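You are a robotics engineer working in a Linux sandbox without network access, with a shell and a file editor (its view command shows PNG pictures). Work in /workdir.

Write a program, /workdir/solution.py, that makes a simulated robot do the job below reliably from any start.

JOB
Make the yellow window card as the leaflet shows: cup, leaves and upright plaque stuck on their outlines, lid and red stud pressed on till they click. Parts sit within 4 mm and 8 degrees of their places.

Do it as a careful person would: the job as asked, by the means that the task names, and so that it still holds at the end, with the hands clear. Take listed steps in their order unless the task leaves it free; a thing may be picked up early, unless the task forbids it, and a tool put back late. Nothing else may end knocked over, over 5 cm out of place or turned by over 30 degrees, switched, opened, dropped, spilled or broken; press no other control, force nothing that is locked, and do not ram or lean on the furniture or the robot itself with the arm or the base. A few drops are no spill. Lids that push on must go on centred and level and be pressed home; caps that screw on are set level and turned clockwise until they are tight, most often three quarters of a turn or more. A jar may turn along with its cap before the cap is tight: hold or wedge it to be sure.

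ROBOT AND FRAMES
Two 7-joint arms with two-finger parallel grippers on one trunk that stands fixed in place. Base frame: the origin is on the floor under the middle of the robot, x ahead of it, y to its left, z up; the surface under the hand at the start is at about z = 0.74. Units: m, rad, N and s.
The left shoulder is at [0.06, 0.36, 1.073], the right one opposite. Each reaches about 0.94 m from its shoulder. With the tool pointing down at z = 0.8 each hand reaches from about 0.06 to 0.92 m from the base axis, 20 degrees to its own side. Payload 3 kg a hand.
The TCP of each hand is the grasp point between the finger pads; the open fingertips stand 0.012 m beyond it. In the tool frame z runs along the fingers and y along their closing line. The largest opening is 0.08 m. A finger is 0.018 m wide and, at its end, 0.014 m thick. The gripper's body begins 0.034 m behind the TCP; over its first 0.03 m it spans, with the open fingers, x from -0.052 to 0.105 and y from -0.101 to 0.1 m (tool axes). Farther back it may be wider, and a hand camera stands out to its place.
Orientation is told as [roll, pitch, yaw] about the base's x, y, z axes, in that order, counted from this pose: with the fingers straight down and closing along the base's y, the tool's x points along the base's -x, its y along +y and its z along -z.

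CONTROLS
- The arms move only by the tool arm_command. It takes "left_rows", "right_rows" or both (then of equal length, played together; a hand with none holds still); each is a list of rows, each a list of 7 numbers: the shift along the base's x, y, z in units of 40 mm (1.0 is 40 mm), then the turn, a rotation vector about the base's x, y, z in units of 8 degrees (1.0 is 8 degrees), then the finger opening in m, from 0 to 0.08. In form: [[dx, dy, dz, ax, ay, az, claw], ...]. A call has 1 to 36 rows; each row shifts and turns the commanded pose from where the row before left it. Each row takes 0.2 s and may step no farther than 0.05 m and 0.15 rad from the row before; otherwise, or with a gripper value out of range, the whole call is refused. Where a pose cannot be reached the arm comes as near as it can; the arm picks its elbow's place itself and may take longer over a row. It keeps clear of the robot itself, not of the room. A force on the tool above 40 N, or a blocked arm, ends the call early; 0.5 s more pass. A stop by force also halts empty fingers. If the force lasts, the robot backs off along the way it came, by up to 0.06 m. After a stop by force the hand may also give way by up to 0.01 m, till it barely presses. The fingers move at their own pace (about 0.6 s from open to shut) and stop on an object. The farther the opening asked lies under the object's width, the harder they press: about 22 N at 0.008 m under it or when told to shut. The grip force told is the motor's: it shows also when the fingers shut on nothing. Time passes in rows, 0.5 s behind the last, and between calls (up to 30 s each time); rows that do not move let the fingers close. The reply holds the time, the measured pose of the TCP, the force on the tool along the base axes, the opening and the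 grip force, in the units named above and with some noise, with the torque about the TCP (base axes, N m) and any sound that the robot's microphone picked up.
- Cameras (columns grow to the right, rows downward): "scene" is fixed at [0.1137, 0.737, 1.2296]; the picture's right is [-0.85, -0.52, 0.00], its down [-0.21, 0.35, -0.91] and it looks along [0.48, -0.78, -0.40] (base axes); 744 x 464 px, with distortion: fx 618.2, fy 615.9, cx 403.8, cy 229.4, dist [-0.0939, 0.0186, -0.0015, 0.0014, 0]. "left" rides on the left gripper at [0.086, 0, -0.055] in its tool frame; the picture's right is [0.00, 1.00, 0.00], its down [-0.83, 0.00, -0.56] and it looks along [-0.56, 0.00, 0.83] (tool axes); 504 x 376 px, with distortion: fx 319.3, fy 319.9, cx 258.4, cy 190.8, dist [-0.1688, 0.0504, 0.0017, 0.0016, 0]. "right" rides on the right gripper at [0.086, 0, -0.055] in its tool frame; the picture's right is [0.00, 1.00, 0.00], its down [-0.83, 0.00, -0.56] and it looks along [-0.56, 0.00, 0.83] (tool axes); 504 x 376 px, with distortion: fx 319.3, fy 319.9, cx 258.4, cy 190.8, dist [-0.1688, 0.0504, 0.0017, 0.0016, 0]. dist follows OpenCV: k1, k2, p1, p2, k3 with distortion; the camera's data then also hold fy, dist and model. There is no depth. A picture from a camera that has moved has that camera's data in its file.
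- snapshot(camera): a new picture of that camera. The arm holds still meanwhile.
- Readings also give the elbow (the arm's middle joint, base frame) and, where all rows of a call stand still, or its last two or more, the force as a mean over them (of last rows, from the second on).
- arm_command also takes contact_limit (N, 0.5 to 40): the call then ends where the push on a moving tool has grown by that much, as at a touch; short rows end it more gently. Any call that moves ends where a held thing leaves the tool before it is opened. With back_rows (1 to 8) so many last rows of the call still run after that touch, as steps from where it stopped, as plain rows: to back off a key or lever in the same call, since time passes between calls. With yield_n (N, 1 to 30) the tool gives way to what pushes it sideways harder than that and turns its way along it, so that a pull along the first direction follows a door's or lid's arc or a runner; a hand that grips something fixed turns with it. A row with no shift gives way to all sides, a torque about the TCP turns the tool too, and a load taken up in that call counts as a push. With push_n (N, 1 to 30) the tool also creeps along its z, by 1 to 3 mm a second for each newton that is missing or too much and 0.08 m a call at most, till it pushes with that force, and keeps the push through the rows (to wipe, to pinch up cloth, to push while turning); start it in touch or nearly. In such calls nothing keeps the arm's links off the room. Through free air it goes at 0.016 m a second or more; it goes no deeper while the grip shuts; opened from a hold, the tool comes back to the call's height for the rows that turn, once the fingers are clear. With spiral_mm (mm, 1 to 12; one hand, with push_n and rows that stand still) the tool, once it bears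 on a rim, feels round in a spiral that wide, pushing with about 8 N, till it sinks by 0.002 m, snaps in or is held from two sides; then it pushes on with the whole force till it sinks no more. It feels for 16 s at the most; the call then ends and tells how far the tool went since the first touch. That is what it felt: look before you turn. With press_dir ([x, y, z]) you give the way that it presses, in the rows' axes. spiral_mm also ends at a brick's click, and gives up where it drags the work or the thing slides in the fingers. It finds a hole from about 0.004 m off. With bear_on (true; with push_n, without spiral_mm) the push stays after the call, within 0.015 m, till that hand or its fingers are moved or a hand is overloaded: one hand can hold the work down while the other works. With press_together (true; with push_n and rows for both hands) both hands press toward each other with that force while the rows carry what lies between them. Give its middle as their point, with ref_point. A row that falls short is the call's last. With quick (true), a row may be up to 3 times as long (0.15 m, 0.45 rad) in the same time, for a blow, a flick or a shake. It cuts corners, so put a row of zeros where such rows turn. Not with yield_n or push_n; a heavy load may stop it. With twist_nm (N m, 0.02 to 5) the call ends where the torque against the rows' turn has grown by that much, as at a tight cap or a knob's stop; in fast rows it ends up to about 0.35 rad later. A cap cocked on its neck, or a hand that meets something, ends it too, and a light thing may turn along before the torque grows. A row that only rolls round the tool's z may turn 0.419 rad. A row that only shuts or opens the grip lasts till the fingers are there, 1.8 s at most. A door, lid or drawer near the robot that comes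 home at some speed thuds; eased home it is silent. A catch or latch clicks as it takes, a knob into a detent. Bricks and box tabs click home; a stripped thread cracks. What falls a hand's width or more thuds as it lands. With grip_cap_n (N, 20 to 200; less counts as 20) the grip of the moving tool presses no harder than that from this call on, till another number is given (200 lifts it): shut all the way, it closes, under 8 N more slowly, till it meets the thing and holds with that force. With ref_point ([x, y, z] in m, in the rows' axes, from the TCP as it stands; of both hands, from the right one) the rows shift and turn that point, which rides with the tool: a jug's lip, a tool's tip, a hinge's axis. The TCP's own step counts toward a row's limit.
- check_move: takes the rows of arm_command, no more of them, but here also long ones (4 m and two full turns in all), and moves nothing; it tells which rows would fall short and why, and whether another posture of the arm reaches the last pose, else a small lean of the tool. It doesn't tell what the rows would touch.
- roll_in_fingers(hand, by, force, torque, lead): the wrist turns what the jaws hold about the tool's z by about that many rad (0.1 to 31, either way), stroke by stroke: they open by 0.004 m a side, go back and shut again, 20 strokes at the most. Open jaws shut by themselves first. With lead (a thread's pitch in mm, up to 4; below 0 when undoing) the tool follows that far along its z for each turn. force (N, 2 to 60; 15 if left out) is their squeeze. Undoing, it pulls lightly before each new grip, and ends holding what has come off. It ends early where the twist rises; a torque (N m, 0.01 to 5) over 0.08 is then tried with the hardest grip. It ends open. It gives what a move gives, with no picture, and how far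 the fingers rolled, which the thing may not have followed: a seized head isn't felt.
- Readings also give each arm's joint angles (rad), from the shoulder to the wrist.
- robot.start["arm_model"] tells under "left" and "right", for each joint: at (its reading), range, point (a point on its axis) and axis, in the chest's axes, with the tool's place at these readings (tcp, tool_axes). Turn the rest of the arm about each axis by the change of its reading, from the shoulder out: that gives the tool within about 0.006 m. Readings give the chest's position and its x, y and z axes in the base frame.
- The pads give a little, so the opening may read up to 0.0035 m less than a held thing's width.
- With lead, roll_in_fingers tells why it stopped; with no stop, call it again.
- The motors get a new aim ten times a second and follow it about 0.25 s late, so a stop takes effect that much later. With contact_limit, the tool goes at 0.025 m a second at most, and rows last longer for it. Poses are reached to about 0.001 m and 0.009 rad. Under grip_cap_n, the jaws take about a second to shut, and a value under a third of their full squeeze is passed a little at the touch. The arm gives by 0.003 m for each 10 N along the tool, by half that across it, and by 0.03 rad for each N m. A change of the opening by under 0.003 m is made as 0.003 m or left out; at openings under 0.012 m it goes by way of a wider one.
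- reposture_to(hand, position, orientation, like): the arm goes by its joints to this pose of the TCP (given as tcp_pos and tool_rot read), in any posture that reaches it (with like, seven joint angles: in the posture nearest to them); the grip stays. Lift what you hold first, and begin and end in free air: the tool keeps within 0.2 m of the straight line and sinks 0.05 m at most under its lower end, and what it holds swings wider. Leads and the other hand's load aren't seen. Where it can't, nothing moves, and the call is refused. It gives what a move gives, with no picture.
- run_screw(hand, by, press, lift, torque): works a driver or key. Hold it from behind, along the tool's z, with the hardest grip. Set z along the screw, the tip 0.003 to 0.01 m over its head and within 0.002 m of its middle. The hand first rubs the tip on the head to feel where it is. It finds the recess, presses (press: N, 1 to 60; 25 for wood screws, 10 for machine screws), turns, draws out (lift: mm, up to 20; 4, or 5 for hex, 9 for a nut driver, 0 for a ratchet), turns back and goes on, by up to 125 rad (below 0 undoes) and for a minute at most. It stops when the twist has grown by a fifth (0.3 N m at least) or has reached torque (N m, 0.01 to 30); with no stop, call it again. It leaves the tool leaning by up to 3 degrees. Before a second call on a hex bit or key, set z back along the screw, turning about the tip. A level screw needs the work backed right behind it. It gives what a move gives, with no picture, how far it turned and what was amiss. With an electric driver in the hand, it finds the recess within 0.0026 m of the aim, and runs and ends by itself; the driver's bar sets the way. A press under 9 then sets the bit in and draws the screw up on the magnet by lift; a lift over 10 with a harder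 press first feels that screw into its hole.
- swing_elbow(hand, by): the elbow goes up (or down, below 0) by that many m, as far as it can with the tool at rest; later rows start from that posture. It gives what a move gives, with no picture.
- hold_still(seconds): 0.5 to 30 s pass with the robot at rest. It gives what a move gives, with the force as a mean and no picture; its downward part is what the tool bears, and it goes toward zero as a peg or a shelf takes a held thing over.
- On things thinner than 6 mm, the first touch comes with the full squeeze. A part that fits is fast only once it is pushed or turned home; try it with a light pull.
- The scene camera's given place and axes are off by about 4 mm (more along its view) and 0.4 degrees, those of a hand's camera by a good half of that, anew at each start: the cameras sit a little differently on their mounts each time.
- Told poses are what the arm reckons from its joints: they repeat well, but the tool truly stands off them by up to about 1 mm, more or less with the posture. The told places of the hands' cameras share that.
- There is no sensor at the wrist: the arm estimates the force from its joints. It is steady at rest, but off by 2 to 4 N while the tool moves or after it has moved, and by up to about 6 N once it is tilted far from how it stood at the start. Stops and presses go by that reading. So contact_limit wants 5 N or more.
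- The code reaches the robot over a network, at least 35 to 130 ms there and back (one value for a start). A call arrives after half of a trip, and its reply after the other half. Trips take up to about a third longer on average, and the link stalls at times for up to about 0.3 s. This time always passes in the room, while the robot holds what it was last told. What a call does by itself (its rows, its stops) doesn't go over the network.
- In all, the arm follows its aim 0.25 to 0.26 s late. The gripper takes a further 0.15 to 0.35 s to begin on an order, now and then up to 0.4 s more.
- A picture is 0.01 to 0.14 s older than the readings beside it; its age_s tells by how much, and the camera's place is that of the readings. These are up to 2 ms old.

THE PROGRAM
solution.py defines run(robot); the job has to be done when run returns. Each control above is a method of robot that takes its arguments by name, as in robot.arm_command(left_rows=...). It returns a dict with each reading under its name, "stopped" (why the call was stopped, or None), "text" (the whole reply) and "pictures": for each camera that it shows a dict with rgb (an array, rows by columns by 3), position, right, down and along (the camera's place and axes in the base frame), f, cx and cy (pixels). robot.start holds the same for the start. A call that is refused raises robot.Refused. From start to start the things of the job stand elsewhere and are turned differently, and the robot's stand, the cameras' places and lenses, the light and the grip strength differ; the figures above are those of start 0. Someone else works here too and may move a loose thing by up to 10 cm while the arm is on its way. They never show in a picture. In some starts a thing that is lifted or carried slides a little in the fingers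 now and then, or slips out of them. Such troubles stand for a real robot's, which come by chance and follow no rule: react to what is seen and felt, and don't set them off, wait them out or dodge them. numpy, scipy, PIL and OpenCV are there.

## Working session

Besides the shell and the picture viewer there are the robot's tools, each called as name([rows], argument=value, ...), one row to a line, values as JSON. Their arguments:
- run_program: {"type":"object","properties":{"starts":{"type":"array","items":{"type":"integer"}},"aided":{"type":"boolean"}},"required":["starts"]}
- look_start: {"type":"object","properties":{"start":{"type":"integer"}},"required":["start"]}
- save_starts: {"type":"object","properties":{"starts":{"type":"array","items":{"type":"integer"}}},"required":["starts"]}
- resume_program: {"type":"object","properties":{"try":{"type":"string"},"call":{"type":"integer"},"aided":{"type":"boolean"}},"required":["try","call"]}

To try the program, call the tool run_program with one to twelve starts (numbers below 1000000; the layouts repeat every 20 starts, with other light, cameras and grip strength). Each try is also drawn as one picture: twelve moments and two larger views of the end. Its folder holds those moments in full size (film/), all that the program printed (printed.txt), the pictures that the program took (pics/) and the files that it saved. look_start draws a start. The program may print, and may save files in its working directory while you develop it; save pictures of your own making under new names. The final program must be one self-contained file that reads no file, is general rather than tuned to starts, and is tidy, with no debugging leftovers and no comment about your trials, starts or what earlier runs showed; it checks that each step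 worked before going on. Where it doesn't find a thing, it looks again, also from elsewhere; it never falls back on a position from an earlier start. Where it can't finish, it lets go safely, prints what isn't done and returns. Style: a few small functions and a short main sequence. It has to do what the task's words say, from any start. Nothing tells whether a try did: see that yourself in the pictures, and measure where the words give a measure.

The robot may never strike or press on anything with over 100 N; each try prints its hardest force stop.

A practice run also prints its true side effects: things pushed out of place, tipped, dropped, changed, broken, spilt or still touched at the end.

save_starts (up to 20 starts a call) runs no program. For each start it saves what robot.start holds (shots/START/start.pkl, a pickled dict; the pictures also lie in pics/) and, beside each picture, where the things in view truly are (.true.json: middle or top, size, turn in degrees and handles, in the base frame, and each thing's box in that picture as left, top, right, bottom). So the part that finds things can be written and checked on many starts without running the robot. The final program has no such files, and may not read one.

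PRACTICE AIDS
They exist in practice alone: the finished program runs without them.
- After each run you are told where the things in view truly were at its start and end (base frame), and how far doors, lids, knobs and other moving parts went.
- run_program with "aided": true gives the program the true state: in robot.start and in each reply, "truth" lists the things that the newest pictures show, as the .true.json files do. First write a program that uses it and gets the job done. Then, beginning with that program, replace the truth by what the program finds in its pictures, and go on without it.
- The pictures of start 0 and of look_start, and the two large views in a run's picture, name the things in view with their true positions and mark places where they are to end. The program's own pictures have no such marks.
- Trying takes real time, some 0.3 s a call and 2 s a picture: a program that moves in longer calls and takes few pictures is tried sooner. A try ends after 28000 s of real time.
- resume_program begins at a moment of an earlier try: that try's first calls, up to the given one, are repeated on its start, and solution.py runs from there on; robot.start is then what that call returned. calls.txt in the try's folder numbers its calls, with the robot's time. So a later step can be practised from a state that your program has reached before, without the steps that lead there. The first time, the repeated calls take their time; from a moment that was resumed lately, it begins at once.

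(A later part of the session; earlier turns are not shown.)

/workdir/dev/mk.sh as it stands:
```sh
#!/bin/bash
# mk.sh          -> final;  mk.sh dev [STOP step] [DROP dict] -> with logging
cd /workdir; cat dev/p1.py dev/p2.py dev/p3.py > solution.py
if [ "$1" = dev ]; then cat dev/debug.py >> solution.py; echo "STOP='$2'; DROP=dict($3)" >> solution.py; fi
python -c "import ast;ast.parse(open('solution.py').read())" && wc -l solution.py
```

run_program(starts=[432,429,440,441,442,443,444,445,446,447,448,449], aided=true)

```text
start 432: the program ran to its end; ended at 643 s after 413 calls; force stops 0; side effects: none; picture: runs/118_start432/film.png
truly, at the start (base frame, m): yellow window card middle [0.67, -0.135, 0.754], turned -90.0 degrees; shaker cup middle [0.616, 0.076, 0.758], turned -79.0 degrees; gold shaker bead middle [0.684, 0.087, 0.756], turned -132.0 degrees; gold shaker bead middle [0.533, 0.176, 0.754], turned -29.0 degrees; gold shaker bead middle [0.768, -0.094, 0.754], turned 36.0 degrees; stick-on leaf middle [0.73, -0.285, 0.761], turned -90.0 degrees; stick-on leaf middle [0.73, -0.355, 0.761], turned -90.0 degrees; stick-on plaque middle [0.65, -0.32, 0.761], turned -90.0 degrees; shaker lid middle [0.771, 0.075, 0.755], turned -43.0 degrees; red press stud middle [0.568, -0.082, 0.755], turned -99.0 degrees; pink project board middle [0.64, -0.085, 0.749], turned -90.0 degrees; yellow window card cover middle [0.661, -0.036, 0.76], turned to 11.0 degrees (shut 180.0, open 0.0)
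truly, at the end (base frame, m): yellow window card middle [0.623, -0.039, 0.754], turned -91.0 degrees; shaker cup middle [0.653, -0.04, 0.759], turned -80.0 degrees; gold shaker bead middle [0.653, -0.036, 0.759], turned -132.0 degrees; gold shaker bead middle [0.66, -0.05, 0.759], turned -28.0 degrees; gold shaker bead middle [0.644, -0.049, 0.759], turned 23.0 degrees; stick-on leaf middle [0.589, -0.051, 0.756], turned 124.0 degrees; stick-on leaf middle [0.597, -0.022, 0.756], turned -126.0 degrees; stick-on plaque middle [0.562, -0.037, 0.756], turned -91.0 degrees; shaker lid middle [0.653, -0.04, 0.766], turned -44.0 degrees; red press stud middle [0.602, -0.076, 0.758], turned -15.0 degrees
truly, parts that move: yellow window card cover turns from 180 (shut) to 0 (open) degrees: 11 at the start, 11 to 180.1 on the way, 179.7 at the end
Not done: hold (the card is not in sight).

start 429: the program ran to its end; ended at 683 s after 406 calls; force stops 0; side effects: none; picture: runs/118_start429/film.png
truly, at the start (base frame, m): yellow window card middle [0.659, 0.022, 0.754], turned 99.0 degrees; shaker cup middle [0.688, 0.387, 0.758], turned 73.0 degrees; gold shaker bead middle [0.682, 0.163, 0.754], turned -54.0 degrees; gold shaker bead middle [0.629, 0.391, 0.754], turned 101.0 degrees; gold shaker bead middle [0.556, 0.388, 0.754], turned 138.0 degrees; stick-on leaf middle [0.68, -0.185, 0.761], turned -90.0 degrees; stick-on leaf middle [0.68, -0.255, 0.761], turned -90.0 degrees; stick-on plaque middle [0.6, -0.22, 0.761], turned -90.0 degrees; shaker lid middle [0.486, 0.168, 0.755], turned 123.0 degrees; red press stud middle [0.478, 0.072, 0.755], turned -57.0 degrees; yellow window card cover middle [0.683, -0.075, 0.76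], turned to 11.0 degrees (shut 180.0, open 0.0); pink project board middle [0.59, 0.015, 0.749], turned -90.0 degrees
truly, at the end (base frame, m): yellow window card middle [0.626, -0.035, 0.754], turned -89.0 degrees; shaker cup middle [0.656, -0.034, 0.759], turned -115.0 degrees; gold shaker bead middle [0.648, -0.044, 0.759], turned 116.0 degrees; gold shaker bead middle [0.656, -0.031, 0.759], turned -92.0 degrees; gold shaker bead middle [0.664, -0.044, 0.759], turned -38.0 degrees; stick-on leaf middle [0.6, -0.018, 0.756], turned 56.0 degrees; stick-on leaf middle [0.595, -0.049, 0.756], turned 125.0 degrees; stick-on plaque middle [0.565, -0.035, 0.756], turned -90.0 degrees; shaker lid middle [0.655, -0.034, 0.766], turned -66.0 degrees; red press stud middle [0.607, -0.072, 0.758], turned 32.0 degrees
truly, parts that move: yellow window card cover turns from 180 (shut) to 0 (open) degrees: 11 at the start, 10.9 to 180.1 on the way, 179.7 at the end
HOLD True True card z 0.908 tilt 85 moved {'cup': 0.5, 'leaf': 0.9, 'plaque': 1.1, 'lid': 0.5, 'stud': 1.4}
The card is made.

start 440: the program ran to its end; ended at 1190 s after 722 calls; force stops 0; side effects: none; picture: runs/118_start440/film.png
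truly, at the start (base frame, m): yellow window card middle [0.62, -0.085, 0.754], turned -90.0 degrees; shaker cup middle [0.584, 0.134, 0.758], turned -61.0 degrees; gold shaker bead middle [0.506, -0.082, 0.754], turned -30.0 degrees; gold shaker bead middle [0.529, 0.123, 0.754], turned -92.0 degrees; gold shaker bead middle [0.472, 0.286, 0.754], turned 14.0 degrees; stick-on leaf middle [0.68, -0.235, 0.761], turned -90.0 degrees; stick-on leaf middle [0.68, -0.305, 0.761], turned -90.0 degrees; stick-on plaque middle [0.6, -0.27, 0.761], turned -90.0 degrees; shaker lid middle [0.67, 0.319, 0.755], turned 59.0 degrees; red press stud middle [0.453, -0.159, 0.755], turned 50.0 degrees; yellow window card cover middle [0.611, 0.014, 0.76], turned to 11.0 degrees (shut 180.0, open 0.0); pink project board middle [0.59, -0.035, 0.749], turned -90.0 degrees
truly, at the end (base frame, m): yellow window card middle [0.623, 0.085, 0.755], turned -90.0 degrees; shaker cup middle [0.653, 0.085, 0.76], turned -61.0 degrees; gold shaker bead middle [0.659, 0.074, 0.76], turned -32.0 degrees; gold shaker bead middle [0.654, 0.088, 0.76], turned -87.0 degrees; gold shaker bead middle [0.643, 0.076, 0.76], turned 3.0 degrees; stick-on leaf middle [0.596, 0.103, 0.757], turned -125.0 degrees; stick-on leaf middle [0.591, 0.071, 0.757], turned -55.0 degrees; stick-on plaque middle [0.561, 0.086, 0.757], turned -91.0 degrees; shaker lid middle [0.653, 0.085, 0.766], turned 58.0 degrees; red press stud middle [0.602, 0.048, 0.759], turned 140.0 degrees; yellow window card cover middle [0.614, 0.085, 0.754], turned to 179.7 degrees (shut 180.0, open 0.0)
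truly, parts that move: yellow window card cover turns from 180 (shut) to 0 (open) degrees: 11 at the start, 10.9 to 180.1 on the way, 179.7 at the end
HOLD True True card z 0.909 tilt 85 moved {'cup': 0.5, 'leaf': 1.5, 'plaque': 2.1, 'lid': 0.5, 'stud': 0.7}
The card is made.

start 441: the program ran to its end; ended at 541 s after 349 calls; force stops 0; side effects: none; picture: runs/118_start441/film.png
truly, at the start (base frame, m): yellow window card middle [0.586, -0.028, 0.754], turned 21.0 degrees; shaker cup middle [0.475, 0.121, 0.758], turned 178.0 degrees; gold shaker bead middle [0.57, 0.112, 0.754], turned -95.0 degrees; gold shaker bead middle [0.747, -0.053, 0.754], turned 136.0 degrees; gold shaker bead middle [0.698, 0.089, 0.754], turned -53.0 degrees; stick-on leaf middle [0.68, -0.235, 0.761], turned -90.0 degrees; stick-on leaf middle [0.68, -0.305, 0.761], turned -90.0 degrees; stick-on plaque middle [0.6, -0.27, 0.761], turned -90.0 degrees; shaker lid middle [0.755, 0.253, 0.753], turned -171.0 degrees; red press stud middle [0.745, -0.275, 0.755], turned -51.0 degrees; yellow window card cover middle [0.496, -0.071, 0.76], turned to 11.0 degrees (shut 180.0, open 0.0); pink project board middle [0.59, -0.035, 0.749], turned -90.0 degrees; window card leaflet middle [0.876, -0.094, 0.873], turned -91.0 degrees
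truly, at the end (base frame, m): yellow window card middle [0.624, -0.034, 0.754], turned -90.0 degrees; shaker cup middle [0.655, -0.034, 0.759], turned 68.0 degrees; gold shaker bead middle [0.655, -0.03, 0.759], turned 151.0 degrees; gold shaker bead middle [0.662, -0.044, 0.759], turned 27.0 degrees; gold shaker bead middle [0.646, -0.043, 0.759], turned -165.0 degrees; stick-on leaf middle [0.592, -0.046, 0.756], turned 125.0 degrees; stick-on leaf middle [0.598, -0.017, 0.756], turned -125.0 degrees; stick-on plaque middle [0.563, -0.033, 0.756], turned -90.0 degrees; shaker lid middle [0.654, -0.034, 0.766], turned 79.0 degrees; red press stud middle [0.604, -0.071, 0.758], turned 39.0 degrees
truly, parts that move: yellow window card cover turns from 180 (shut) to 0 (open) degrees: 11 at the start, 10.9 to 180.1 on the way, 179.7 at the end
HOLD True True card z 0.909 tilt 85 moved {'cup': 1.0, 'leaf': 1.0, 'plaque': 1.0, 'lid': 1.0, 'stud': 0.0}
The card is made.

start 442: the program ran to its end; ended at 668 s after 425 calls; force stops 0; side effects: none; picture: runs/118_start442/film.png
truly, at the start (base frame, m): yellow window card middle [0.683, 0.053, 0.754], turned 125.0 degrees; shaker cup middle [0.696, 0.394, 0.758], turned -10.0 degrees; gold shaker bead middle [0.862, 0.366, 0.754], turned 59.0 degrees; gold shaker bead middle [0.767, 0.312, 0.754], turned -109.0 degrees; gold shaker bead middle [0.755, 0.19, 0.754], turned -44.0 degrees; stick-on leaf middle [0.83, -0.135, 0.761], turned -90.0 degrees; stick-on leaf middle [0.83, -0.205, 0.761], turned -90.0 degrees; stick-on plaque middle [0.75, -0.17, 0.761], turned -90.0 degrees; shaker lid middle [0.593, 0.242, 0.755], turned -97.0 degrees; red press stud middle [0.675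, -0.213, 0.755], turned -146.0 degrees; yellow window card cover middle [0.747, -0.023, 0.76], turned to 11.0 degrees (shut 180.0, open 0.0); pink project board middle [0.74, 0.065, 0.749], turned -90.0 degrees
truly, at the end (base frame, m): yellow window card middle [0.675, -0.028, 0.754], turned -90.0 degrees; shaker cup middle [0.706, -0.027, 0.76], turned 130.0 degrees; gold shaker bead middle [0.718, -0.028, 0.759], turned -7.0 degrees; stick-on leaf middle [0.643, -0.042, 0.756], turned -54.0 degrees; stick-on leaf middle [0.649, -0.012, 0.756], turned -124.0 degrees; stick-on plaque middle [0.614, -0.028, 0.756], turned -90.0 degrees; shaker lid middle [0.706, -0.027, 0.766], turned 52.0 degrees; red press stud middle [0.655, -0.065, 0.758], turned -55.0 degrees
truly, parts that move: yellow window card cover turns from 180 (shut) to 0 (open) degrees: 11 at the start, 11 to 180.1 on the way, 179.7 at the end
Not done: hold (the card is not in sight).

start 443: the program ran to its end; ended at 527 s after 341 calls; force stops 0; side effects: none; picture: runs/118_start443/film.png
truly, at the start (base frame, m): yellow window card middle [0.59, 0.058, 0.754], turned -8.0 degrees; shaker cup middle [0.537, 0.296, 0.758], turned -99.0 degrees; gold shaker bead middle [0.518, 0.381, 0.754], turned 140.0 degrees; gold shaker bead middle [0.561, 0.421, 0.754], turned -76.0 degrees; gold shaker bead middle [0.763, 0.331, 0.744], turned -125.0 degrees; stick-on leaf middle [0.68, -0.135, 0.761], turned -90.0 degrees; stick-on leaf middle [0.68, -0.205, 0.761], turned -90.0 degrees; stick-on plaque middle [0.6, -0.17, 0.761], turned -90.0 degrees; shaker lid middle [0.7, 0.364, 0.755], turned 28.0 degrees; red press stud middle [0.722, -0.001, 0.755],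 turned 100.0 degrees; yellow window card cover middle [0.491, 0.063, 0.76], turned to 11.0 degrees (shut 180.0, open 0.0); pink project board middle [0.59, 0.065, 0.749], turned -90.0 degrees; window card leaflet middle [0.928, -0.016, 0.873], turned -108.0 degrees
truly, at the end (base frame, m): yellow window card middle [0.626, -0.031, 0.754], turned -91.0 degrees; shaker cup middle [0.655, -0.031, 0.76], turned -180.0 degrees; gold shaker bead middle [0.647, -0.04, 0.759], turned 25.0 degrees; gold shaker bead middle [0.656, -0.027, 0.759], turned -155.0 degrees; gold shaker bead middle [0.662, -0.042, 0.759], turned 154.0 degrees; stick-on leaf middle [0.593, -0.043, 0.756], turned 124.0 degrees; stick-on leaf middle [0.599, -0.014, 0.756], turned -126.0 degrees; stick-on plaque middle [0.565, -0.03, 0.756], turned -91.0 degrees; shaker lid middle [0.655, -0.031, 0.766], turned -53.0 degrees; red press stud middle [0.605, -0.067, 0.758], turned -166.0 degrees
truly, parts that move: yellow window card cover turns from 180 (shut) to 0 (open) degrees: 11 at the start, 11 to 180.1 on the way, 179.7 at the end
HOLD True True card z 0.909 tilt 84 moved {'cup': 1.0, 'leaf': 1.0, 'plaque': 1.0, 'lid': 1.4, 'stud': 1.4}
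The card is made.

start 444: the program ran to its end; ended at 536 s after 332 calls; force stops 0; side effects: none; picture: runs/118_start444/film.png
truly, at the start (base frame, m): yellow window card middle [0.627, -0.004, 0.754], turned -179.0 degrees; shaker cup middle [0.796, 0.257, 0.758], turned -56.0 degrees; gold shaker bead middle [0.504, 0.15, 0.754], turned -20.0 degrees; gold shaker bead middle [0.531, -0.086, 0.754], turned -65.0 degrees; gold shaker bead middle [0.524, 0.014, 0.754], turned 69.0 degrees; stick-on leaf middle [0.73, -0.235, 0.761], turned -90.0 degrees; stick-on leaf middle [0.73, -0.305, 0.761], turned -90.0 degrees; stick-on plaque middle [0.65, -0.27, 0.761], turned -90.0 degrees; shaker lid middle [0.724, 0.356, 0.755], turned 121.0 degrees; red press stud middle [0.707, -0.387, 0.755], turned -74.0 degrees; yellow window card cover middle [0.726, 0.007, 0.76], turned to 11.0 degrees (shut 180.0, open 0.0); pink project board middle [0.64, -0.035, 0.749], turned -90.0 degrees
truly, at the end (base frame, m): yellow window card middle [0.626, -0.035, 0.754], turned -90.0 degrees; shaker cup middle [0.655, -0.036, 0.759], turned 34.0 degrees; gold shaker bead middle [0.662, -0.046, 0.759], turned 57.0 degrees; gold shaker bead middle [0.655, -0.032, 0.759], turned 24.0 degrees; gold shaker bead middle [0.646, -0.045, 0.759], turned 160.0 degrees; stick-on leaf middle [0.593, -0.048, 0.756], turned 126.0 degrees; stick-on leaf middle [0.601, -0.018, 0.756], turned -125.0 degrees; stick-on plaque middle [0.564, -0.035, 0.756], turned -90.0 degrees; shaker lid middle [0.655, -0.036, 0.766], turned -148.0 degrees; red press stud middle [0.607, -0.072, 0.758], turned 17.0 degrees
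truly, parts that move: yellow window card cover turns from 180 (shut) to 0 (open) degrees: 11 at the start, 11 to 180.1 on the way, 179.7 at the end
HOLD True True card z 0.909 tilt 85 moved {'cup': 1.4, 'leaf': 1.4, 'plaque': 0.0, 'lid': 1.4, 'stud': 1.0}
The card is made.

start 445: the program ran to its end; ended at 525 s after 345 calls; force stops 0; side effects: none; picture: runs/118_start445/film.png
truly, at the start (base frame, m): yellow window card middle [0.713, 0.065, 0.754], turned -107.0 degrees; shaker cup middle [0.559, 0.142, 0.758], turned 95.0 degrees; gold shaker bead middle [0.676, 0.322, 0.754], turned -46.0 degrees; gold shaker bead middle [0.604, 0.231, 0.754], turned -7.0 degrees; gold shaker bead middle [0.727, 0.431, 0.754], turned 29.0 degrees; stick-on leaf middle [0.78, -0.135, 0.761], turned -90.0 degrees; stick-on leaf middle [0.78, -0.205, 0.761], turned -90.0 degrees; stick-on plaque middle [0.7, -0.17, 0.761], turned -90.0 degrees; shaker lid middle [0.755, 0.281, 0.757], turned -90.0 degrees; red press stud middle [0.785, -0.287, 0.755], turned 100.0 degrees; yellow window card cover middle [0.734, 0.163, 0.76], turned to 11.0 degrees (shut 180.0, open 0.0); pink project board middle [0.69, 0.065, 0.749], turned -90.0 degrees
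truly, at the end (base frame, m): yellow window card middle [0.622, -0.031, 0.754], turned -89.0 degrees; shaker cup middle [0.652, -0.03, 0.759], turned 116.0 degrees; gold shaker bead middle [0.652, -0.026, 0.759], turned -31.0 degrees; gold shaker bead middle [0.661, -0.04, 0.759], turned 13.0 degrees; gold shaker bead middle [0.645, -0.04, 0.759], turned 34.0 degrees; stick-on leaf middle [0.59, -0.045, 0.756], turned 126.0 degrees; stick-on leaf middle [0.596, -0.014, 0.756], turned -124.0 degrees; stick-on plaque middle [0.561, -0.032, 0.756], turned -89.0 degrees; shaker lid middle [0.652, -0.03, 0.765], turned -70.0 degrees; red press stud middle [0.603, -0.068, 0.758], turned -165.0 degrees
truly, parts that move: yellow window card cover turns from 180 (shut) to 0 (open) degrees: 11 at the start, 11 to 180.1 on the way, 179.7 at the end
HOLD True True card z 0.909 tilt 85 moved {'cup': 0.5, 'leaf': 0.6, 'plaque': 1.1, 'lid': 0.5, 'stud': 0.7}
The card is made.

start 446: the program ran to its end; ended at 576 s after 357 calls; force stops 0; side effects: none; picture: runs/118_start446/film.png
truly, at the start (base frame, m): yellow window card middle [0.72, -0.135, 0.754], turned -90.0 degrees; shaker cup middle [0.57, 0.109, 0.758], turned 20.0 degrees; gold shaker bead middle [0.636, 0.131, 0.754], turned -84.0 degrees; gold shaker bead middle [0.588, -0.069, 0.754], turned -112.0 degrees; gold shaker bead middle [0.617, -0.102, 0.754], turned 75.0 degrees; stick-on leaf middle [0.78, -0.285, 0.761], turned -90.0 degrees; stick-on leaf middle [0.78, -0.355, 0.761], turned -90.0 degrees; stick-on plaque middle [0.7, -0.32, 0.761], turned -90.0 degrees; shaker lid middle [0.798, 0.078, 0.756], turned 171.0 degrees; red press stud middle [0.749, -0.211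, 0.755], turned -138.0 degrees; yellow window card cover middle [0.711, -0.036, 0.76], turned to 11.0 degrees (shut 180.0, open 0.0); pink project board middle [0.69, -0.085, 0.749], turned -90.0 degrees
truly, at the end (base frame, m): yellow window card middle [0.626, -0.041, 0.754], turned -90.0 degrees; shaker cup middle [0.655, -0.041, 0.759], turned 19.0 degrees; gold shaker bead middle [0.662, -0.037, 0.759], turned -75.0 degrees; gold shaker bead middle [0.645, -0.039, 0.759], turned -110.0 degrees; gold shaker bead middle [0.656, -0.053, 0.759], turned 75.0 degrees; stick-on leaf middle [0.6, -0.024, 0.756], turned -124.0 degrees; stick-on leaf middle [0.595, -0.055, 0.756], turned 125.0 degrees; stick-on plaque middle [0.565, -0.041, 0.756], turned -90.0 degrees; shaker lid middle [0.655, -0.041, 0.766], turned 141.0 degrees; red press stud middle [0.606, -0.078, 0.758], turned -48.0 degrees
truly, parts that move: yellow window card cover turns from 180 (shut) to 0 (open) degrees: 11 at the start, 11 to 180.1 on the way, 179.7 at the end
Not done: hold (the card is not in sight).

start 447: the program ran to its end; ended at 700 s after 447 calls; force stops 0; side effects: none; picture: runs/118_start447/film.png
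truly, at the start (base frame, m): yellow window card middle [0.546, 0.185, 0.755], turned -171.0 degrees; shaker cup middle [0.495, 0.318, 0.758], turned 45.0 degrees; gold shaker bead middle [0.419, 0.092, 0.754], turned -84.0 degrees; gold shaker bead middle [0.539, 0.442, 0.754], turned 131.0 degrees; gold shaker bead middle [0.671, 0.315, 0.754], turned 45.0 degrees; stick-on leaf middle [0.63, -0.135, 0.761], turned -90.0 degrees; stick-on leaf middle [0.63, -0.205, 0.761], turned -90.0 degrees; stick-on plaque middle [0.55, -0.17, 0.761], turned -90.0 degrees; shaker lid middle [0.64, 0.411, 0.755], turned 122.0 degrees; red press stud middle [0.713, -0.256, 0.745], turned -75.0 degrees; yellow window card cover middle [0.642, 0.209, 0.762], turned to 11.0 degrees (shut 180.0, open 0.0); window card leaflet middle [0.875, -0.013, 0.873], turned -94.0 degrees; pink project board middle [0.54, 0.065, 0.749], turned -90.0 degrees
truly, at the end (base frame, m): yellow window card middle [0.574, -0.039, 0.754], turned -90.0 degrees; shaker cup middle [0.604, -0.038, 0.759], turned 125.0 degrees; gold shaker bead middle [0.611, -0.049, 0.759], turned -4.0 degrees; gold shaker bead middle [0.604, -0.035, 0.759], turned -143.0 degrees; gold shaker bead middle [0.595, -0.048, 0.759], turned 88.0 degrees; stick-on leaf middle [0.543, -0.051, 0.756], turned 126.0 degrees; stick-on leaf middle [0.548, -0.022, 0.756], turned -124.0 degrees; stick-on plaque middle [0.513, -0.039, 0.756], turned -89.0 degrees; shaker lid middle [0.604, -0.038, 0.766], turned -157.0 degrees; red press stud middle [0.555, -0.076, 0.758], turned 67.0 degrees; pink project board middle [0.54, 0.065, 0.749], turned -90.0 degrees; yellow window card cover middle [0.566, -0.039, 0.753], turned to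 179.7 degrees (shut 180.0, open 0.0)
truly, parts that move: yellow window card cover turns from 180 (shut) to 0 (open) degrees: 11 at the start, 11 to 180.1 on the way, 179.7 at the end
HOLD True True card z 0.908 tilt 85 moved {'cup': 1.0, 'leaf': 1.0, 'plaque': 1.0, 'lid': 1.0, 'stud': 1.0}
The card is made.

start 448: the program ran to its end; ended at 559 s after 355 calls; force stops 0; side effects: none; picture: runs/118_start448/film.png
truly, at the start (base frame, m): yellow window card middle [0.562, -0.043, 0.754], turned 167.0 degrees; shaker cup middle [0.52, 0.113, 0.758], turned -131.0 degrees; gold shaker bead middle [0.536, 0.289, 0.754], turned 139.0 degrees; gold shaker bead middle [0.646, 0.089, 0.754], turned 58.0 degrees; gold shaker bead middle [0.736, 0.323, 0.754], turned -89.0 degrees; stick-on leaf middle [0.68, -0.235, 0.761], turned -90.0 degrees; stick-on leaf middle [0.68, -0.305, 0.761], turned -90.0 degrees; stick-on plaque middle [0.6, -0.27, 0.761], turned -90.0 degrees; shaker lid middle [0.614, 0.336, 0.755], turned -104.0 degrees; red press stud middle [0.566, -0.207, 0.755], turned 137.0 degrees; pink project board middle [0.59, -0.035, 0.749], turned -90.0 degrees; yellow window card cover middle [0.661, -0.057, 0.76], turned to 11.0 degrees (shut 180.0, open 0.0)
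truly, at the end (base frame, m): yellow window card middle [0.622, -0.035, 0.754], turned -90.0 degrees; shaker cup middle [0.652, -0.035, 0.759], turned -31.0 degrees; gold shaker bead middle [0.643, -0.044, 0.759], turned -118.0 degrees; gold shaker bead middle [0.653, -0.031, 0.759], turned 134.0 degrees; gold shaker bead middle [0.659, -0.045, 0.759], turned -178.0 degrees; stick-on leaf middle [0.59, -0.047, 0.756], turned 125.0 degrees; stick-on leaf middle [0.596, -0.017, 0.756], turned -125.0 degrees; stick-on plaque middle [0.561, -0.035, 0.756], turned -90.0 degrees; shaker lid middle [0.652, -0.034, 0.766], turned -2.0 degrees; red press stud middle [0.602, -0.072, 0.758], turned -132.0 degrees
truly, parts that move: yellow window card cover turns from 180 (shut) to 0 (open) degrees: 11 at the start, 11 to 180.1 on the way, 179.7 at the end
HOLD True True card z 0.908 tilt 85 moved {'cup': 0.0, 'leaf': 1.0, 'plaque': 0.0, 'lid': 1.0, 'stud': 1.0}
The card is made.

start 449: the program ran to its end; ended at 552 s after 347 calls; force stops 0; side effects: none; picture: runs/118_start449/film.png
truly, at the start (base frame, m): yellow window card middle [0.659, 0.021, 0.754], turned 99.0 degrees; shaker cup middle [0.688, 0.387, 0.758], turned 73.0 degrees; gold shaker bead middle [0.682, 0.163, 0.754], turned -54.0 degrees; gold shaker bead middle [0.629, 0.391, 0.754], turned 101.0 degrees; gold shaker bead middle [0.556, 0.388, 0.754], turned 138.0 degrees; stick-on leaf middle [0.68, -0.185, 0.761], turned -90.0 degrees; stick-on leaf middle [0.68, -0.255, 0.761], turned -90.0 degrees; stick-on plaque middle [0.6, -0.22, 0.761], turned -90.0 degrees; shaker lid middle [0.486, 0.168, 0.755], turned 123.0 degrees; red press stud middle [0.478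, 0.072, 0.755], turned -58.0 degrees; yellow window card cover middle [0.683, -0.075, 0.76], turned to 11.0 degrees (shut 180.0, open 0.0); pink project board middle [0.59, 0.015, 0.749], turned -90.0 degrees; window card leaflet middle [0.893, 0.06, 0.873], turned -83.0 degrees
truly, at the end (base frame, m): yellow window card middle [0.624, -0.037, 0.754], turned -90.0 degrees; shaker cup middle [0.654, -0.037, 0.76], turned -151.0 degrees; gold shaker bead middle [0.647, -0.048, 0.759], turned 106.0 degrees; gold shaker bead middle [0.663, -0.046, 0.759], turned -86.0 degrees; gold shaker bead middle [0.653, -0.034, 0.759], turned -60.0 degrees; stick-on leaf middle [0.598, -0.021, 0.756], turned -125.0 degrees; stick-on leaf middle [0.592, -0.051, 0.756], turned 125.0 degrees; stick-on plaque middle [0.563, -0.036, 0.756], turned -90.0 degrees; shaker lid middle [0.653, -0.037, 0.766], turned -67.0 degrees; red press stud middle [0.604, -0.074, 0.758], turned 33.0 degrees
truly, parts that move: yellow window card cover turns from 180 (shut) to 0 (open) degrees: 11 at the start, 11 to 180.1 on the way, 179.7 at the end
HOLD True True card z 0.908 tilt 85 moved {'cup': 0.0, 'leaf': 1.0, 'plaque': 0.0, 'lid': 0.0, 'stud': 0.0}
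The card is made.
```

```bash
cd /workdir && dev/mk.sh && cmp solution.py dev/final116.py
for s in 432 442 446; do echo == $s; sed -n '/=== step hold/,$p' runs/118_start$s/log.txt | cut -c1-170 | grep -v "repost\|END" | head -30; done; cat dev/shots.py
```

```text
1241 solution.py
== 432
313 === step hold
315   snap r hold_test/find_card
321   snap l find_card/survey
323   snap l find_card/survey
329   snap r find_card/survey
331   snap r find_card/survey
331 survey {'cup': 1, 'lid': 1, 'bead': 2, 'stud': 1, 'leaf': 2, 'plaque': 1} card [624.3 -38.2 750.5][-91.3 0.2 0.0]
333   snap r hold_test/find_card
333 find_card [622.6 -40.3 751.8][-91.6 0.1 -0.1] Terr[-0.4 -0.3 1.8] yaw-92.0 tilt0
335   snap r _run_code/hold_test
337     r {'contact_limit': 8} z 0.7691 w 0.0242 F [0.9, -2.3, 0.8]  
338     r {'grip_cap_n': 200} z 0.7691 w 0.016 F [1.0, -2.2, 1.0]  
341   snap r _run_code/hold_test
344   snap r _run_code/hold_test
348     r {'contact_limit': 6} z 0.7692 w 0.016 F [1.5, -2.5, 3.4] stopped in row 9 (right hand): the force on the tool changed 
350     r {'grip_cap_n': 200} z 0.7695 w 0.0191 F [0.3, -2.0, 2.5]  
351     r {'grip_cap_n': 200} z 0.7695 w 0.0281 F [0.3, -1.9, 2.6]  
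354   snap r hold_test/find_card
360   snap l find_card/survey
362   snap l find_card/survey
368   snap r find_card/survey
370   snap r find_card/survey
370 survey {'cup': 1, 'lid': 1, 'bead': 1, 'stud': 1, 'leaf': 2, 'plaque': 1} card [622.3 -39.5 751.0][-91.5 -0.2 0.0]
372   snap r hold_test/find_card
378   snap l find_card/survey
380   snap l find_card/survey
386   snap r find_card/survey
388   snap r find_card/survey
388 survey {'cup': 1, 'lid': 1, 'bead': 1, 'stud': 1, 'leaf': 2, 'plaque': 1} card [623.5 -37.5 750.8][-91.2 0.2 0.0]
390   snap r hold_test/find_card
== 442
325 === step hold
327   snap r hold_test/find_card
333   snap l find_card/survey
335   snap l find_card/survey
341   snap r find_card/survey
343   snap r find_card/survey
343 survey {'cup': 1, 'lid': 1, 'bead': 1, 'stud': 1, 'leaf': 2, 'plaque': 1} card [674.5 -29.2 751.8][-90.1 0.6 0.1]
345   snap r hold_test/find_card
345 find_card [674.6 -29.3 752.1][-90.4 0.2 -0.1] Terr[-0.4 -1.3 2.1] yaw-90.0 tilt0
347   snap r _run_code/hold_test
349     r {'contact_limit': 8} z 0.7692 w 0.0238 F [-0.5, 2.2, 0.3]  
350     r {'grip_cap_n': 200} z 0.7692 w 0.016 F [-0.4, 2.0, -0.1]  
353   snap r _run_code/hold_test
356   snap r _run_code/hold_test
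360     r {'contact_limit': 6} z 0.7691 w 0.016 F [0.8, 1.7, 2.4] stopped in row 9 (right hand): the force on the tool changed 
362     r {'grip_cap_n': 200} z 0.7701 w 0.0199 F [0.5, 2.4, 1.5]  
363     r {'grip_cap_n': 200} z 0.77 w 0.0277 F [0.6, 2.3, 1.4]  
366   snap r hold_test/find_card
372   snap l find_card/survey
374   snap l find_card/survey
380   snap r find_card/survey
382   snap r find_card/survey
382 survey {'cup': 1, 'lid': 1, 'bead': 1, 'stud': 1, 'leaf': 2, 'plaque': 1} card [674.7 -28.8 751.7][-89.8 0.6 0.1]
384   snap r hold_test/find_card
390   snap l find_card/survey
392   snap l find_card/survey
398   snap r find_card/survey
400   snap r find_card/survey
400 survey {'cup': 1, 'lid': 1, 'bead': 2, 'stud': 1, 'leaf': 2, 'plaque': 1} card [675.2 -30.0 750.9][-90.0 0.0 0.0]
402   snap r hold_test/find_card
== 446
296 === step hold
298   snap r hold_test/find_card
304   snap l find_card/survey
306   snap l find_card/survey
312   snap r find_card/survey
314   snap r find_card/survey
314 survey {'cup': 0, 'lid': 1, 'bead': 3, 'stud': 1, 'leaf': 2, 'plaque': 1} card [625.4 -41.0 752.2][-90.3 0.1 -0.1]
316   snap r hold_test/find_card
322   snap l find_card/survey
324   snap l find_card/survey
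330   snap r find_card/survey
332   snap r find_card/survey
332 survey {'cup': 0, 'lid': 1, 'bead': 3, 'stud': 1, 'leaf': 2, 'plaque': 1} card [627.0 -41.4 751.5][-90.1 -0.2 0.2]
334   snap r hold_test/find_card
340   snap l find_card/survey
342   snap l find_card/survey
348   snap r find_card/survey
350   snap r find_card/survey
350 survey {'cup': 0, 'lid': 1, 'bead': 3, 'stud': 1, 'leaf': 2, 'plaque': 1} card [627.0 -41.4 751.5][-90.1 -0.2 0.2]
352   snap r hold_test/find_card
import sys,glob,pickle,cv2,numpy as np; sys.path.insert(0,'/workdir/dev')
from data import sheet,label
def get(run):
    S=pickle.load(open(glob.glob('/workdir/runs/'+run)[0]+'/shots.pkl','rb'))
    for s in S: s['pic']['rgb']=cv2.imdecode(s['pic']['rgb'],1)
    return S
if __name__=='__main__':
    S=get(sys.argv[1]); ns=[int(a) for a in sys.argv[4:]]
    sheet([label(np.ascontiguousarray(s['pic']['rgb'][::-1,::-1]),f"{s['n']} {s['who'][-1]}") for s in S if s['n'] in ns or not ns],int(sys.argv[2]),k=float(sys.argv[3]))
```

```bash
cd /workdir && sed -n '/=== step first leaf/,$p' runs/118_start440/log.txt | cut -c1-190 | grep -v "repost\|END\|grip_cap\|snap r survey\|snap l survey" | head -150
```

```text
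265 === step first leaf
270   snap r fetch/pick
272   snap r pick/grasp
274     r {'contact_limit': 8} z 0.7705 w 0.0279 F [0.0, -0.7, 1.1]  
276 grasp True right leaf [678.4 -306.8 759.4][89.7 0.0 -0.0] grip [ 0. -0.  0.] 
277 STOPTEXT stopped in row 5 (right hand): the held thing left the tool; the commanded pose is now the measured one [0.6588, -0.2408, 0.8061] [-0.094, 0.614, 0.29, 1.969, -0.298, 0.6, -1.03
277     r {} z 0.8061 w 0.0 F [0.5, -0.4, 1.3] stopped in row 5 (right hand): the held thing left the tool; 
281   snap r stick_on/bring
281 check_hold False None [1.0, 1.0, 1.0] [0.0 0.0 -12.0][0.0 -0.0 0.0] 
283   snap r sits/inspect
283 track_card True 0.68 [619.1 -36.4 751.6][-90.5 0.3 -0.0] Terr[-0.9 -1.4 1.6] yaw-90.0 tilt0
283 inspect leaf 0.0 
289   snap l locate/survey
291   snap l locate/survey
297   snap r locate/survey
299   snap r locate/survey
299 survey {'cup': 1, 'lid': 1, 'bead': 3, 'stud': 1, 'leaf': 1, 'plaque': 1} card [620.5 -37.9 750.5][-90.4 0.1 0.1]
301   snap r locate/turn_up
304     r {'contact_limit': 8} z 0.7714 w 0.0279 F [-0.9, -0.3, 2.3] stopped in row 5 (right hand): the force on the tool changed 
305 turn leaf [669.1 -295.2 750.0][-172.1 -0.0 0.0] edge False -> [([0.68, -0.235, 0.761], -90.0, 0), ([0.669, -0.294, 0.752], -83.0, 180)]
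307   snap r fetch/pick
309   snap r pick/grasp
311     r {'contact_limit': 8} z 0.7712 w 0.0279 F [0.0, 0.5, 1.6]  
313 grasp True right leaf [677.8 -236.6 759.3][89.8 0.0 -0.0] grip [ 0. -0.  0.] 
315   snap r stick_on/bring
315 check_hold True leaf [0.69, 0.75, 0.06] [-0.1 0.4 -12.2][-0.5 -1.4 -0.1] Terr[-1.4 -1.7 1.0] yaw-126.0 tilt0
315 track_card True 0.56 [618.9 -36.6 751.4][-90.6 0.4 0.0] Terr[-1.1 -1.6 1.4] yaw-90.0 tilt0
317   snap r stick_on/bring
317 check_hold True leaf [0.66, 0.72, 0.03] [-0.2 0.4 -12.4][-0.7 -1.5 -0.1] Terr[-2.6 -2.1 1.7] yaw-125.0 tilt1
317 track_card True 0.49 [619.1 -36.4 751.2][-90.5 0.5 0.0] Terr[-0.9 -1.3 1.2] yaw-90.0 tilt0
319     r {'contact_limit': 6} z 0.7665 w 0.0109 F [-0.7, 0.4, 1.9] stopped in row 9 (right hand): the force on the tool changed 
325   snap r sits/inspect
325 track_card True 0.66 [619.0 -36.6 751.3][-90.5 0.4 -0.1] Terr[-1.0 -1.6 1.3] yaw-90.0 tilt0
325 inspect leaf 1.0 [-1.0 -0.2 -0.1][0.2 0.0 -0.0]Terr[-1.5 -1.3 0.2] yaw-125.0 tilt0
328     r {'contact_limit': 6} z 0.77 w 0.0 F [-0.4, 0.4, 3.2] stopped in row 10 (right hand): the force on the tool change 
329     r {'push_n': 10} z 0.7694 w 0.0 F [-0.9, -0.6, 9.4]  
332   snap r sits/inspect
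332 track_card True 0.65 [620.1 -35.8 751.6][-90.6 0.4 -0.1] Terr[-0.9 -1.7 1.6] yaw-90.0 tilt0
332 inspect leaf 1.0 [-1.2 -0.2 -0.0][-0.0 0.0 -0.0]Terr[-1.3 -1.3 0.6] yaw-125.0 tilt0
332 === step second leaf
338   snap l locate/survey
340   snap l locate/survey
346   snap r locate/survey
348   snap r locate/survey
348 survey {'cup': 1, 'lid': 1, 'bead': 3, 'stud': 1, 'leaf': 1, 'plaque': 1} card [621.3 -36.9 750.4][-90.6 0.1 0.1]
350   snap r locate/turn_up
352   snap r locate/turn_up
355     r {'contact_limit': 8} z 0.7657 w 0.0286 F [1.0, -0.4, 1.7]  
360 turn leaf [668.9 -295.0 750.0][-172.6 -0.0 0.0] edge False -> [([0.592, -0.017, 0.756], -126.0, 0), ([0.665, -0.294, 0.752], -94.0, 180)]
366   snap l locate/survey
368   snap l locate/survey
374   snap r locate/survey
376   snap r locate/survey
376 survey {'cup': 1, 'lid': 1, 'bead': 3, 'stud': 1, 'leaf': 1, 'plaque': 1} card [618.1 -37.3 751.1][-90.9 -0.0 0.0]
378   snap r locate/turn_up
381     r {'contact_limit': 8} z 0.7651 w 0.0394 F [0.9, -1.0, 1.5]  
384 STOPTEXT stopped in row 6 (right hand): the held thing left the tool; the commanded pose is now the measured one [0.6208, -0.1608, 0.8128] [0.241, 0.585, 0.094, 1.932, -0.014, 0.756, 0.3
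384     r {} z 0.8128 w 0.0 F [-0.5, 0.0, 1.8] stopped in row 6 (right hand): the held thing left the tool; 
393 hand_over right None 0.0 min elbow y -0.391
393 turn leaf [664.8 -294.3 750.0][176.0 -0.0 0.0] edge False -> [([0.592, -0.017, 0.756], -126.0, 0), ([0.651, -0.217, 0.752], -98.0, 180)]
398   snap l locate/survey
400   snap l locate/survey
406   snap r locate/survey
408   snap r locate/survey
408 survey {'cup': 1, 'lid': 1, 'bead': 3, 'stud': 1, 'leaf': 1, 'plaque': 1} card [618.1 -37.3 751.1][-90.9 -0.0 0.0]
410   snap r locate/turn_up
413     r {'contact_limit': 8} z 0.7632 w 0.0401 F [-0.8, 0.3, 1.6]  
419     l {'contact_limit': 10} z 0.9194 w 0.0275 F [-0.6, 1.5, 1.4]  
425 hand_over left leaf 0.0116 min elbow y -0.363
431     l {'contact_limit': 6} z 0.7622 w 0.0116 F [-0.4, -1.5, 2.5] stopped in row 10 (left hand): the force on the tool changed 
437   snap l turn/set_aside
437 set_aside [541.4 90.0 750.0][0.0 -0.0 0.0]
437 turn leaf [650.7 -217.3 750.0][169.9 -0.0 0.0] edge False -> [([0.592, -0.017, 0.756], -126.0, 0), ([0.539, 0.09, 0.752], 178.0, 0)]
439   snap l fetch/pick
441   snap l pick/grasp
443     l {'contact_limit': 8} z 0.7637 w 0.0275 F [-0.1, 1.3, 1.2]  
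445 grasp True left leaf [537.4 90.1 753.9][-2.3 -0.0 -0.0] grip [ 0. -0.  0.] 
446 STOPTEXT stopped in row 12 (left hand): the held thing left the tool; the commanded pose is now the measured one [0.5848, -0.0501, 0.8056] [0.372, 0.754, 0.323, 1.721, -0.342, 0.724, -0.
446     l {} z 0.8056 w 0.0 F [0.3, -0.3, 0.1] stopped in row 12 (left hand): the held thing left the tool; 
450   snap l stick_on/bring
450 check_hold False None [1.0, 0.88, 1.0] [0.0 0.0 -12.0][0.0 -0.0 0.0] 
452   snap l sits/inspect
452 track_card True 0.65 [618.3 -35.4 752.3][-91.0 0.4 -0.2] Terr[0.3 -0.4 2.3] yaw-91.0 tilt0
452 inspect leaf 0.0 
454   snap l locate/survey
456   snap l locate/survey
462   snap r locate/survey
464   snap r locate/survey
464 survey {'cup': 1, 'lid': 1, 'bead': 3, 'stud': 1, 'leaf': 1, 'plaque': 1} card [618.6 -37.6 750.5][-91.0 0.1 0.0]
466   snap r locate/turn_up
469     r {'contact_limit': 8} z 0.7833 w 0.0282 F [-1.5, -1.0, 2.7] stopped in row 3 (right hand): the force on the tool changed 
470 turn leaf [606.3 -30.9 750.0][-166.8 -0.0 0.0] edge False -> [([0.592, -0.017, 0.756], -126.0, 0), ([0.606, -0.03, 0.756], 104.0, 180)]
476   snap l locate/survey
478   snap l locate/survey
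484   snap r locate/survey
486   snap r locate/survey
486 survey {'cup': 1, 'lid': 1, 'bead': 3, 'stud': 1, 'leaf': 1, 'plaque': 1} card [618.3 -37.3 751.1][-90.9 -0.0 0.0]
488   snap r locate/turn_up
495     l {'contact_limit': 8} z 0.7814 w 0.0275 F [-1.3, -0.2, 2.8] stopped in row 3 (left hand): the force on the tool changed  
496 turn leaf [606.5 -30.3 750.0][-167.4 -0.0 0.0] edge False -> [([0.592, -0.017, 0.756], -126.0, 0), ([0.606, -0.03, 0.756], 104.0, 180)]
498   snap l locate/survey
500   snap l locate/survey
506   snap r locate/survey
508   snap r locate/survey
508 survey {'cup': 1, 'lid': 1, 'bead': 3, 'stud': 1, 'leaf': 1, 'plaque': 1} card [618.3 -37.3 751.1][-90.9 -0.0 0.0]
510   snap r locate/turn_up
513   snap r locate/turn_up
519   snap l locate/survey
521   snap l locate/survey
527   snap r locate/survey
529   snap r locate/survey
529 survey {'cup': 1, 'lid': 1, 'bead': 3, 'stud': 1, 'leaf': 1, 'plaque': 1} card [618.3 -37.1 750.5][-91.1 0.1 0.0]
531   snap r locate/turn_up
534     r {'contact_limit': 8} z 0.7719 w 0.0401 F [-0.9, -0.6, 3.4] stopped in row 6 (right hand): the force on the tool changed 
535 turn leaf [606.1 -30.6 750.0][-167.3 -0.0 0.0] edge False -> [([0.592, -0.017, 0.756], -126.0, 0), ([0.606, -0.03, 0.756], 104.0, 180)]
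541   snap l locate/survey
543   snap l locate/survey
549   snap r locate/survey
551   snap r locate/survey
551 survey {'cup': 1, 'lid': 1, 'bead': 3, 'stud': 1, 'leaf': 1, 'plaque': 1} card [618.1 -37.0 751.0][-91.1 -0.0 0.0]
553   snap r locate/turn_up
560     l {'contact_limit': 8} z 0.77 w 0.0401 F [0.4, -0.6, 1.8] stopped in row 6 (left hand): the force on the tool changed  
561 turn leaf [605.9 -30.2 750.0][-168.8 -0.0 0.0] edge False -> [([0.592, -0.019, 0.756], -125.0, 0), ([0.606, -0.032, 0.756], 104.0, 180)]
563   snap l locate/survey
565   snap l locate/survey
571   snap r locate/survey
573   snap r locate/survey
573 survey {'cup': 1, 'lid': 1, 'bead': 3, 'stud': 1, 'leaf': 1, 'plaque': 1} card [618.1 -37.0 751.0][-91.1 -0.0 0.0]
575   snap r fetch/carry_card
575 track_card True 0.48 [617.4 -37.7 751.9][-90.7 0.3 -0.2] Terr[-0.6 -0.6 1.9] yaw-90.0 tilt0
577     r {'contact_limit': 8} z 0.7757 w 0.0721 F [-1.1, 0.2, 1.0]  
580   snap r carry_card/card_stays
580 card_stays False Terr[-0.6 -0.6 -33.1] yaw-90.0 tilt0
585     r {'contact_limit': 6} z 0.7759 w 0.0544 F [-0.9, -0.4, 0.7] stopped in row 9 (right hand): the force on the tool changed 
591   snap r sits/inspect
591 track_card True 0.49 [618.6 83.6 751.6][-91.1 0.0 -0.2] Terr[-0.4 -1.4 1.6] yaw-91.0 tilt0
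591 inspect lid 0.8 [-0.2 -0.5 -0.3][0.0 0.0 -0.2]Terr[-0.9 -0.8 1.5] yaw58.0 tilt0
594     r {'contact_limit': 6} z 0.7816 w 0.0 F [-0.1, -1.4, 1.6] stopped in row 11 (right hand): the force on the tool change 
595     r {'push_n': 10} z 0.7812 w 0.0 F [-1.4, -3.4, 10.7]  
598   snap r sits/inspect
598 track_card True 0.49 [619.5 83.6 751.8][-91.0 0.4 -0.3] Terr[-0.5 -1.4 1.8] yaw-91.0 tilt0
598 inspect lid 0.8 [-0.0 -0.6 -0.3][0.0 0.0 -0.2]Terr[-1.0 -0.8 1.6] yaw58.0 tilt0
604   snap l fetch/survey
606   snap l fetch/survey
612   snap r fetch/survey
614   snap r fetch/survey
614 survey {'cup': 0, 'lid': 1, 'bead': 3, 'stud': 1, 'leaf': 2, 'plaque': 1} card [620.4 84.7 751.1][-90.9 0.2 0.2]
620   snap l fetch/pick
622   snap l pick/grasp
624     l {'contact_limit': 8} z 0.7643 w 0.0279 F [0.3, 0.3, 2.5]  
```

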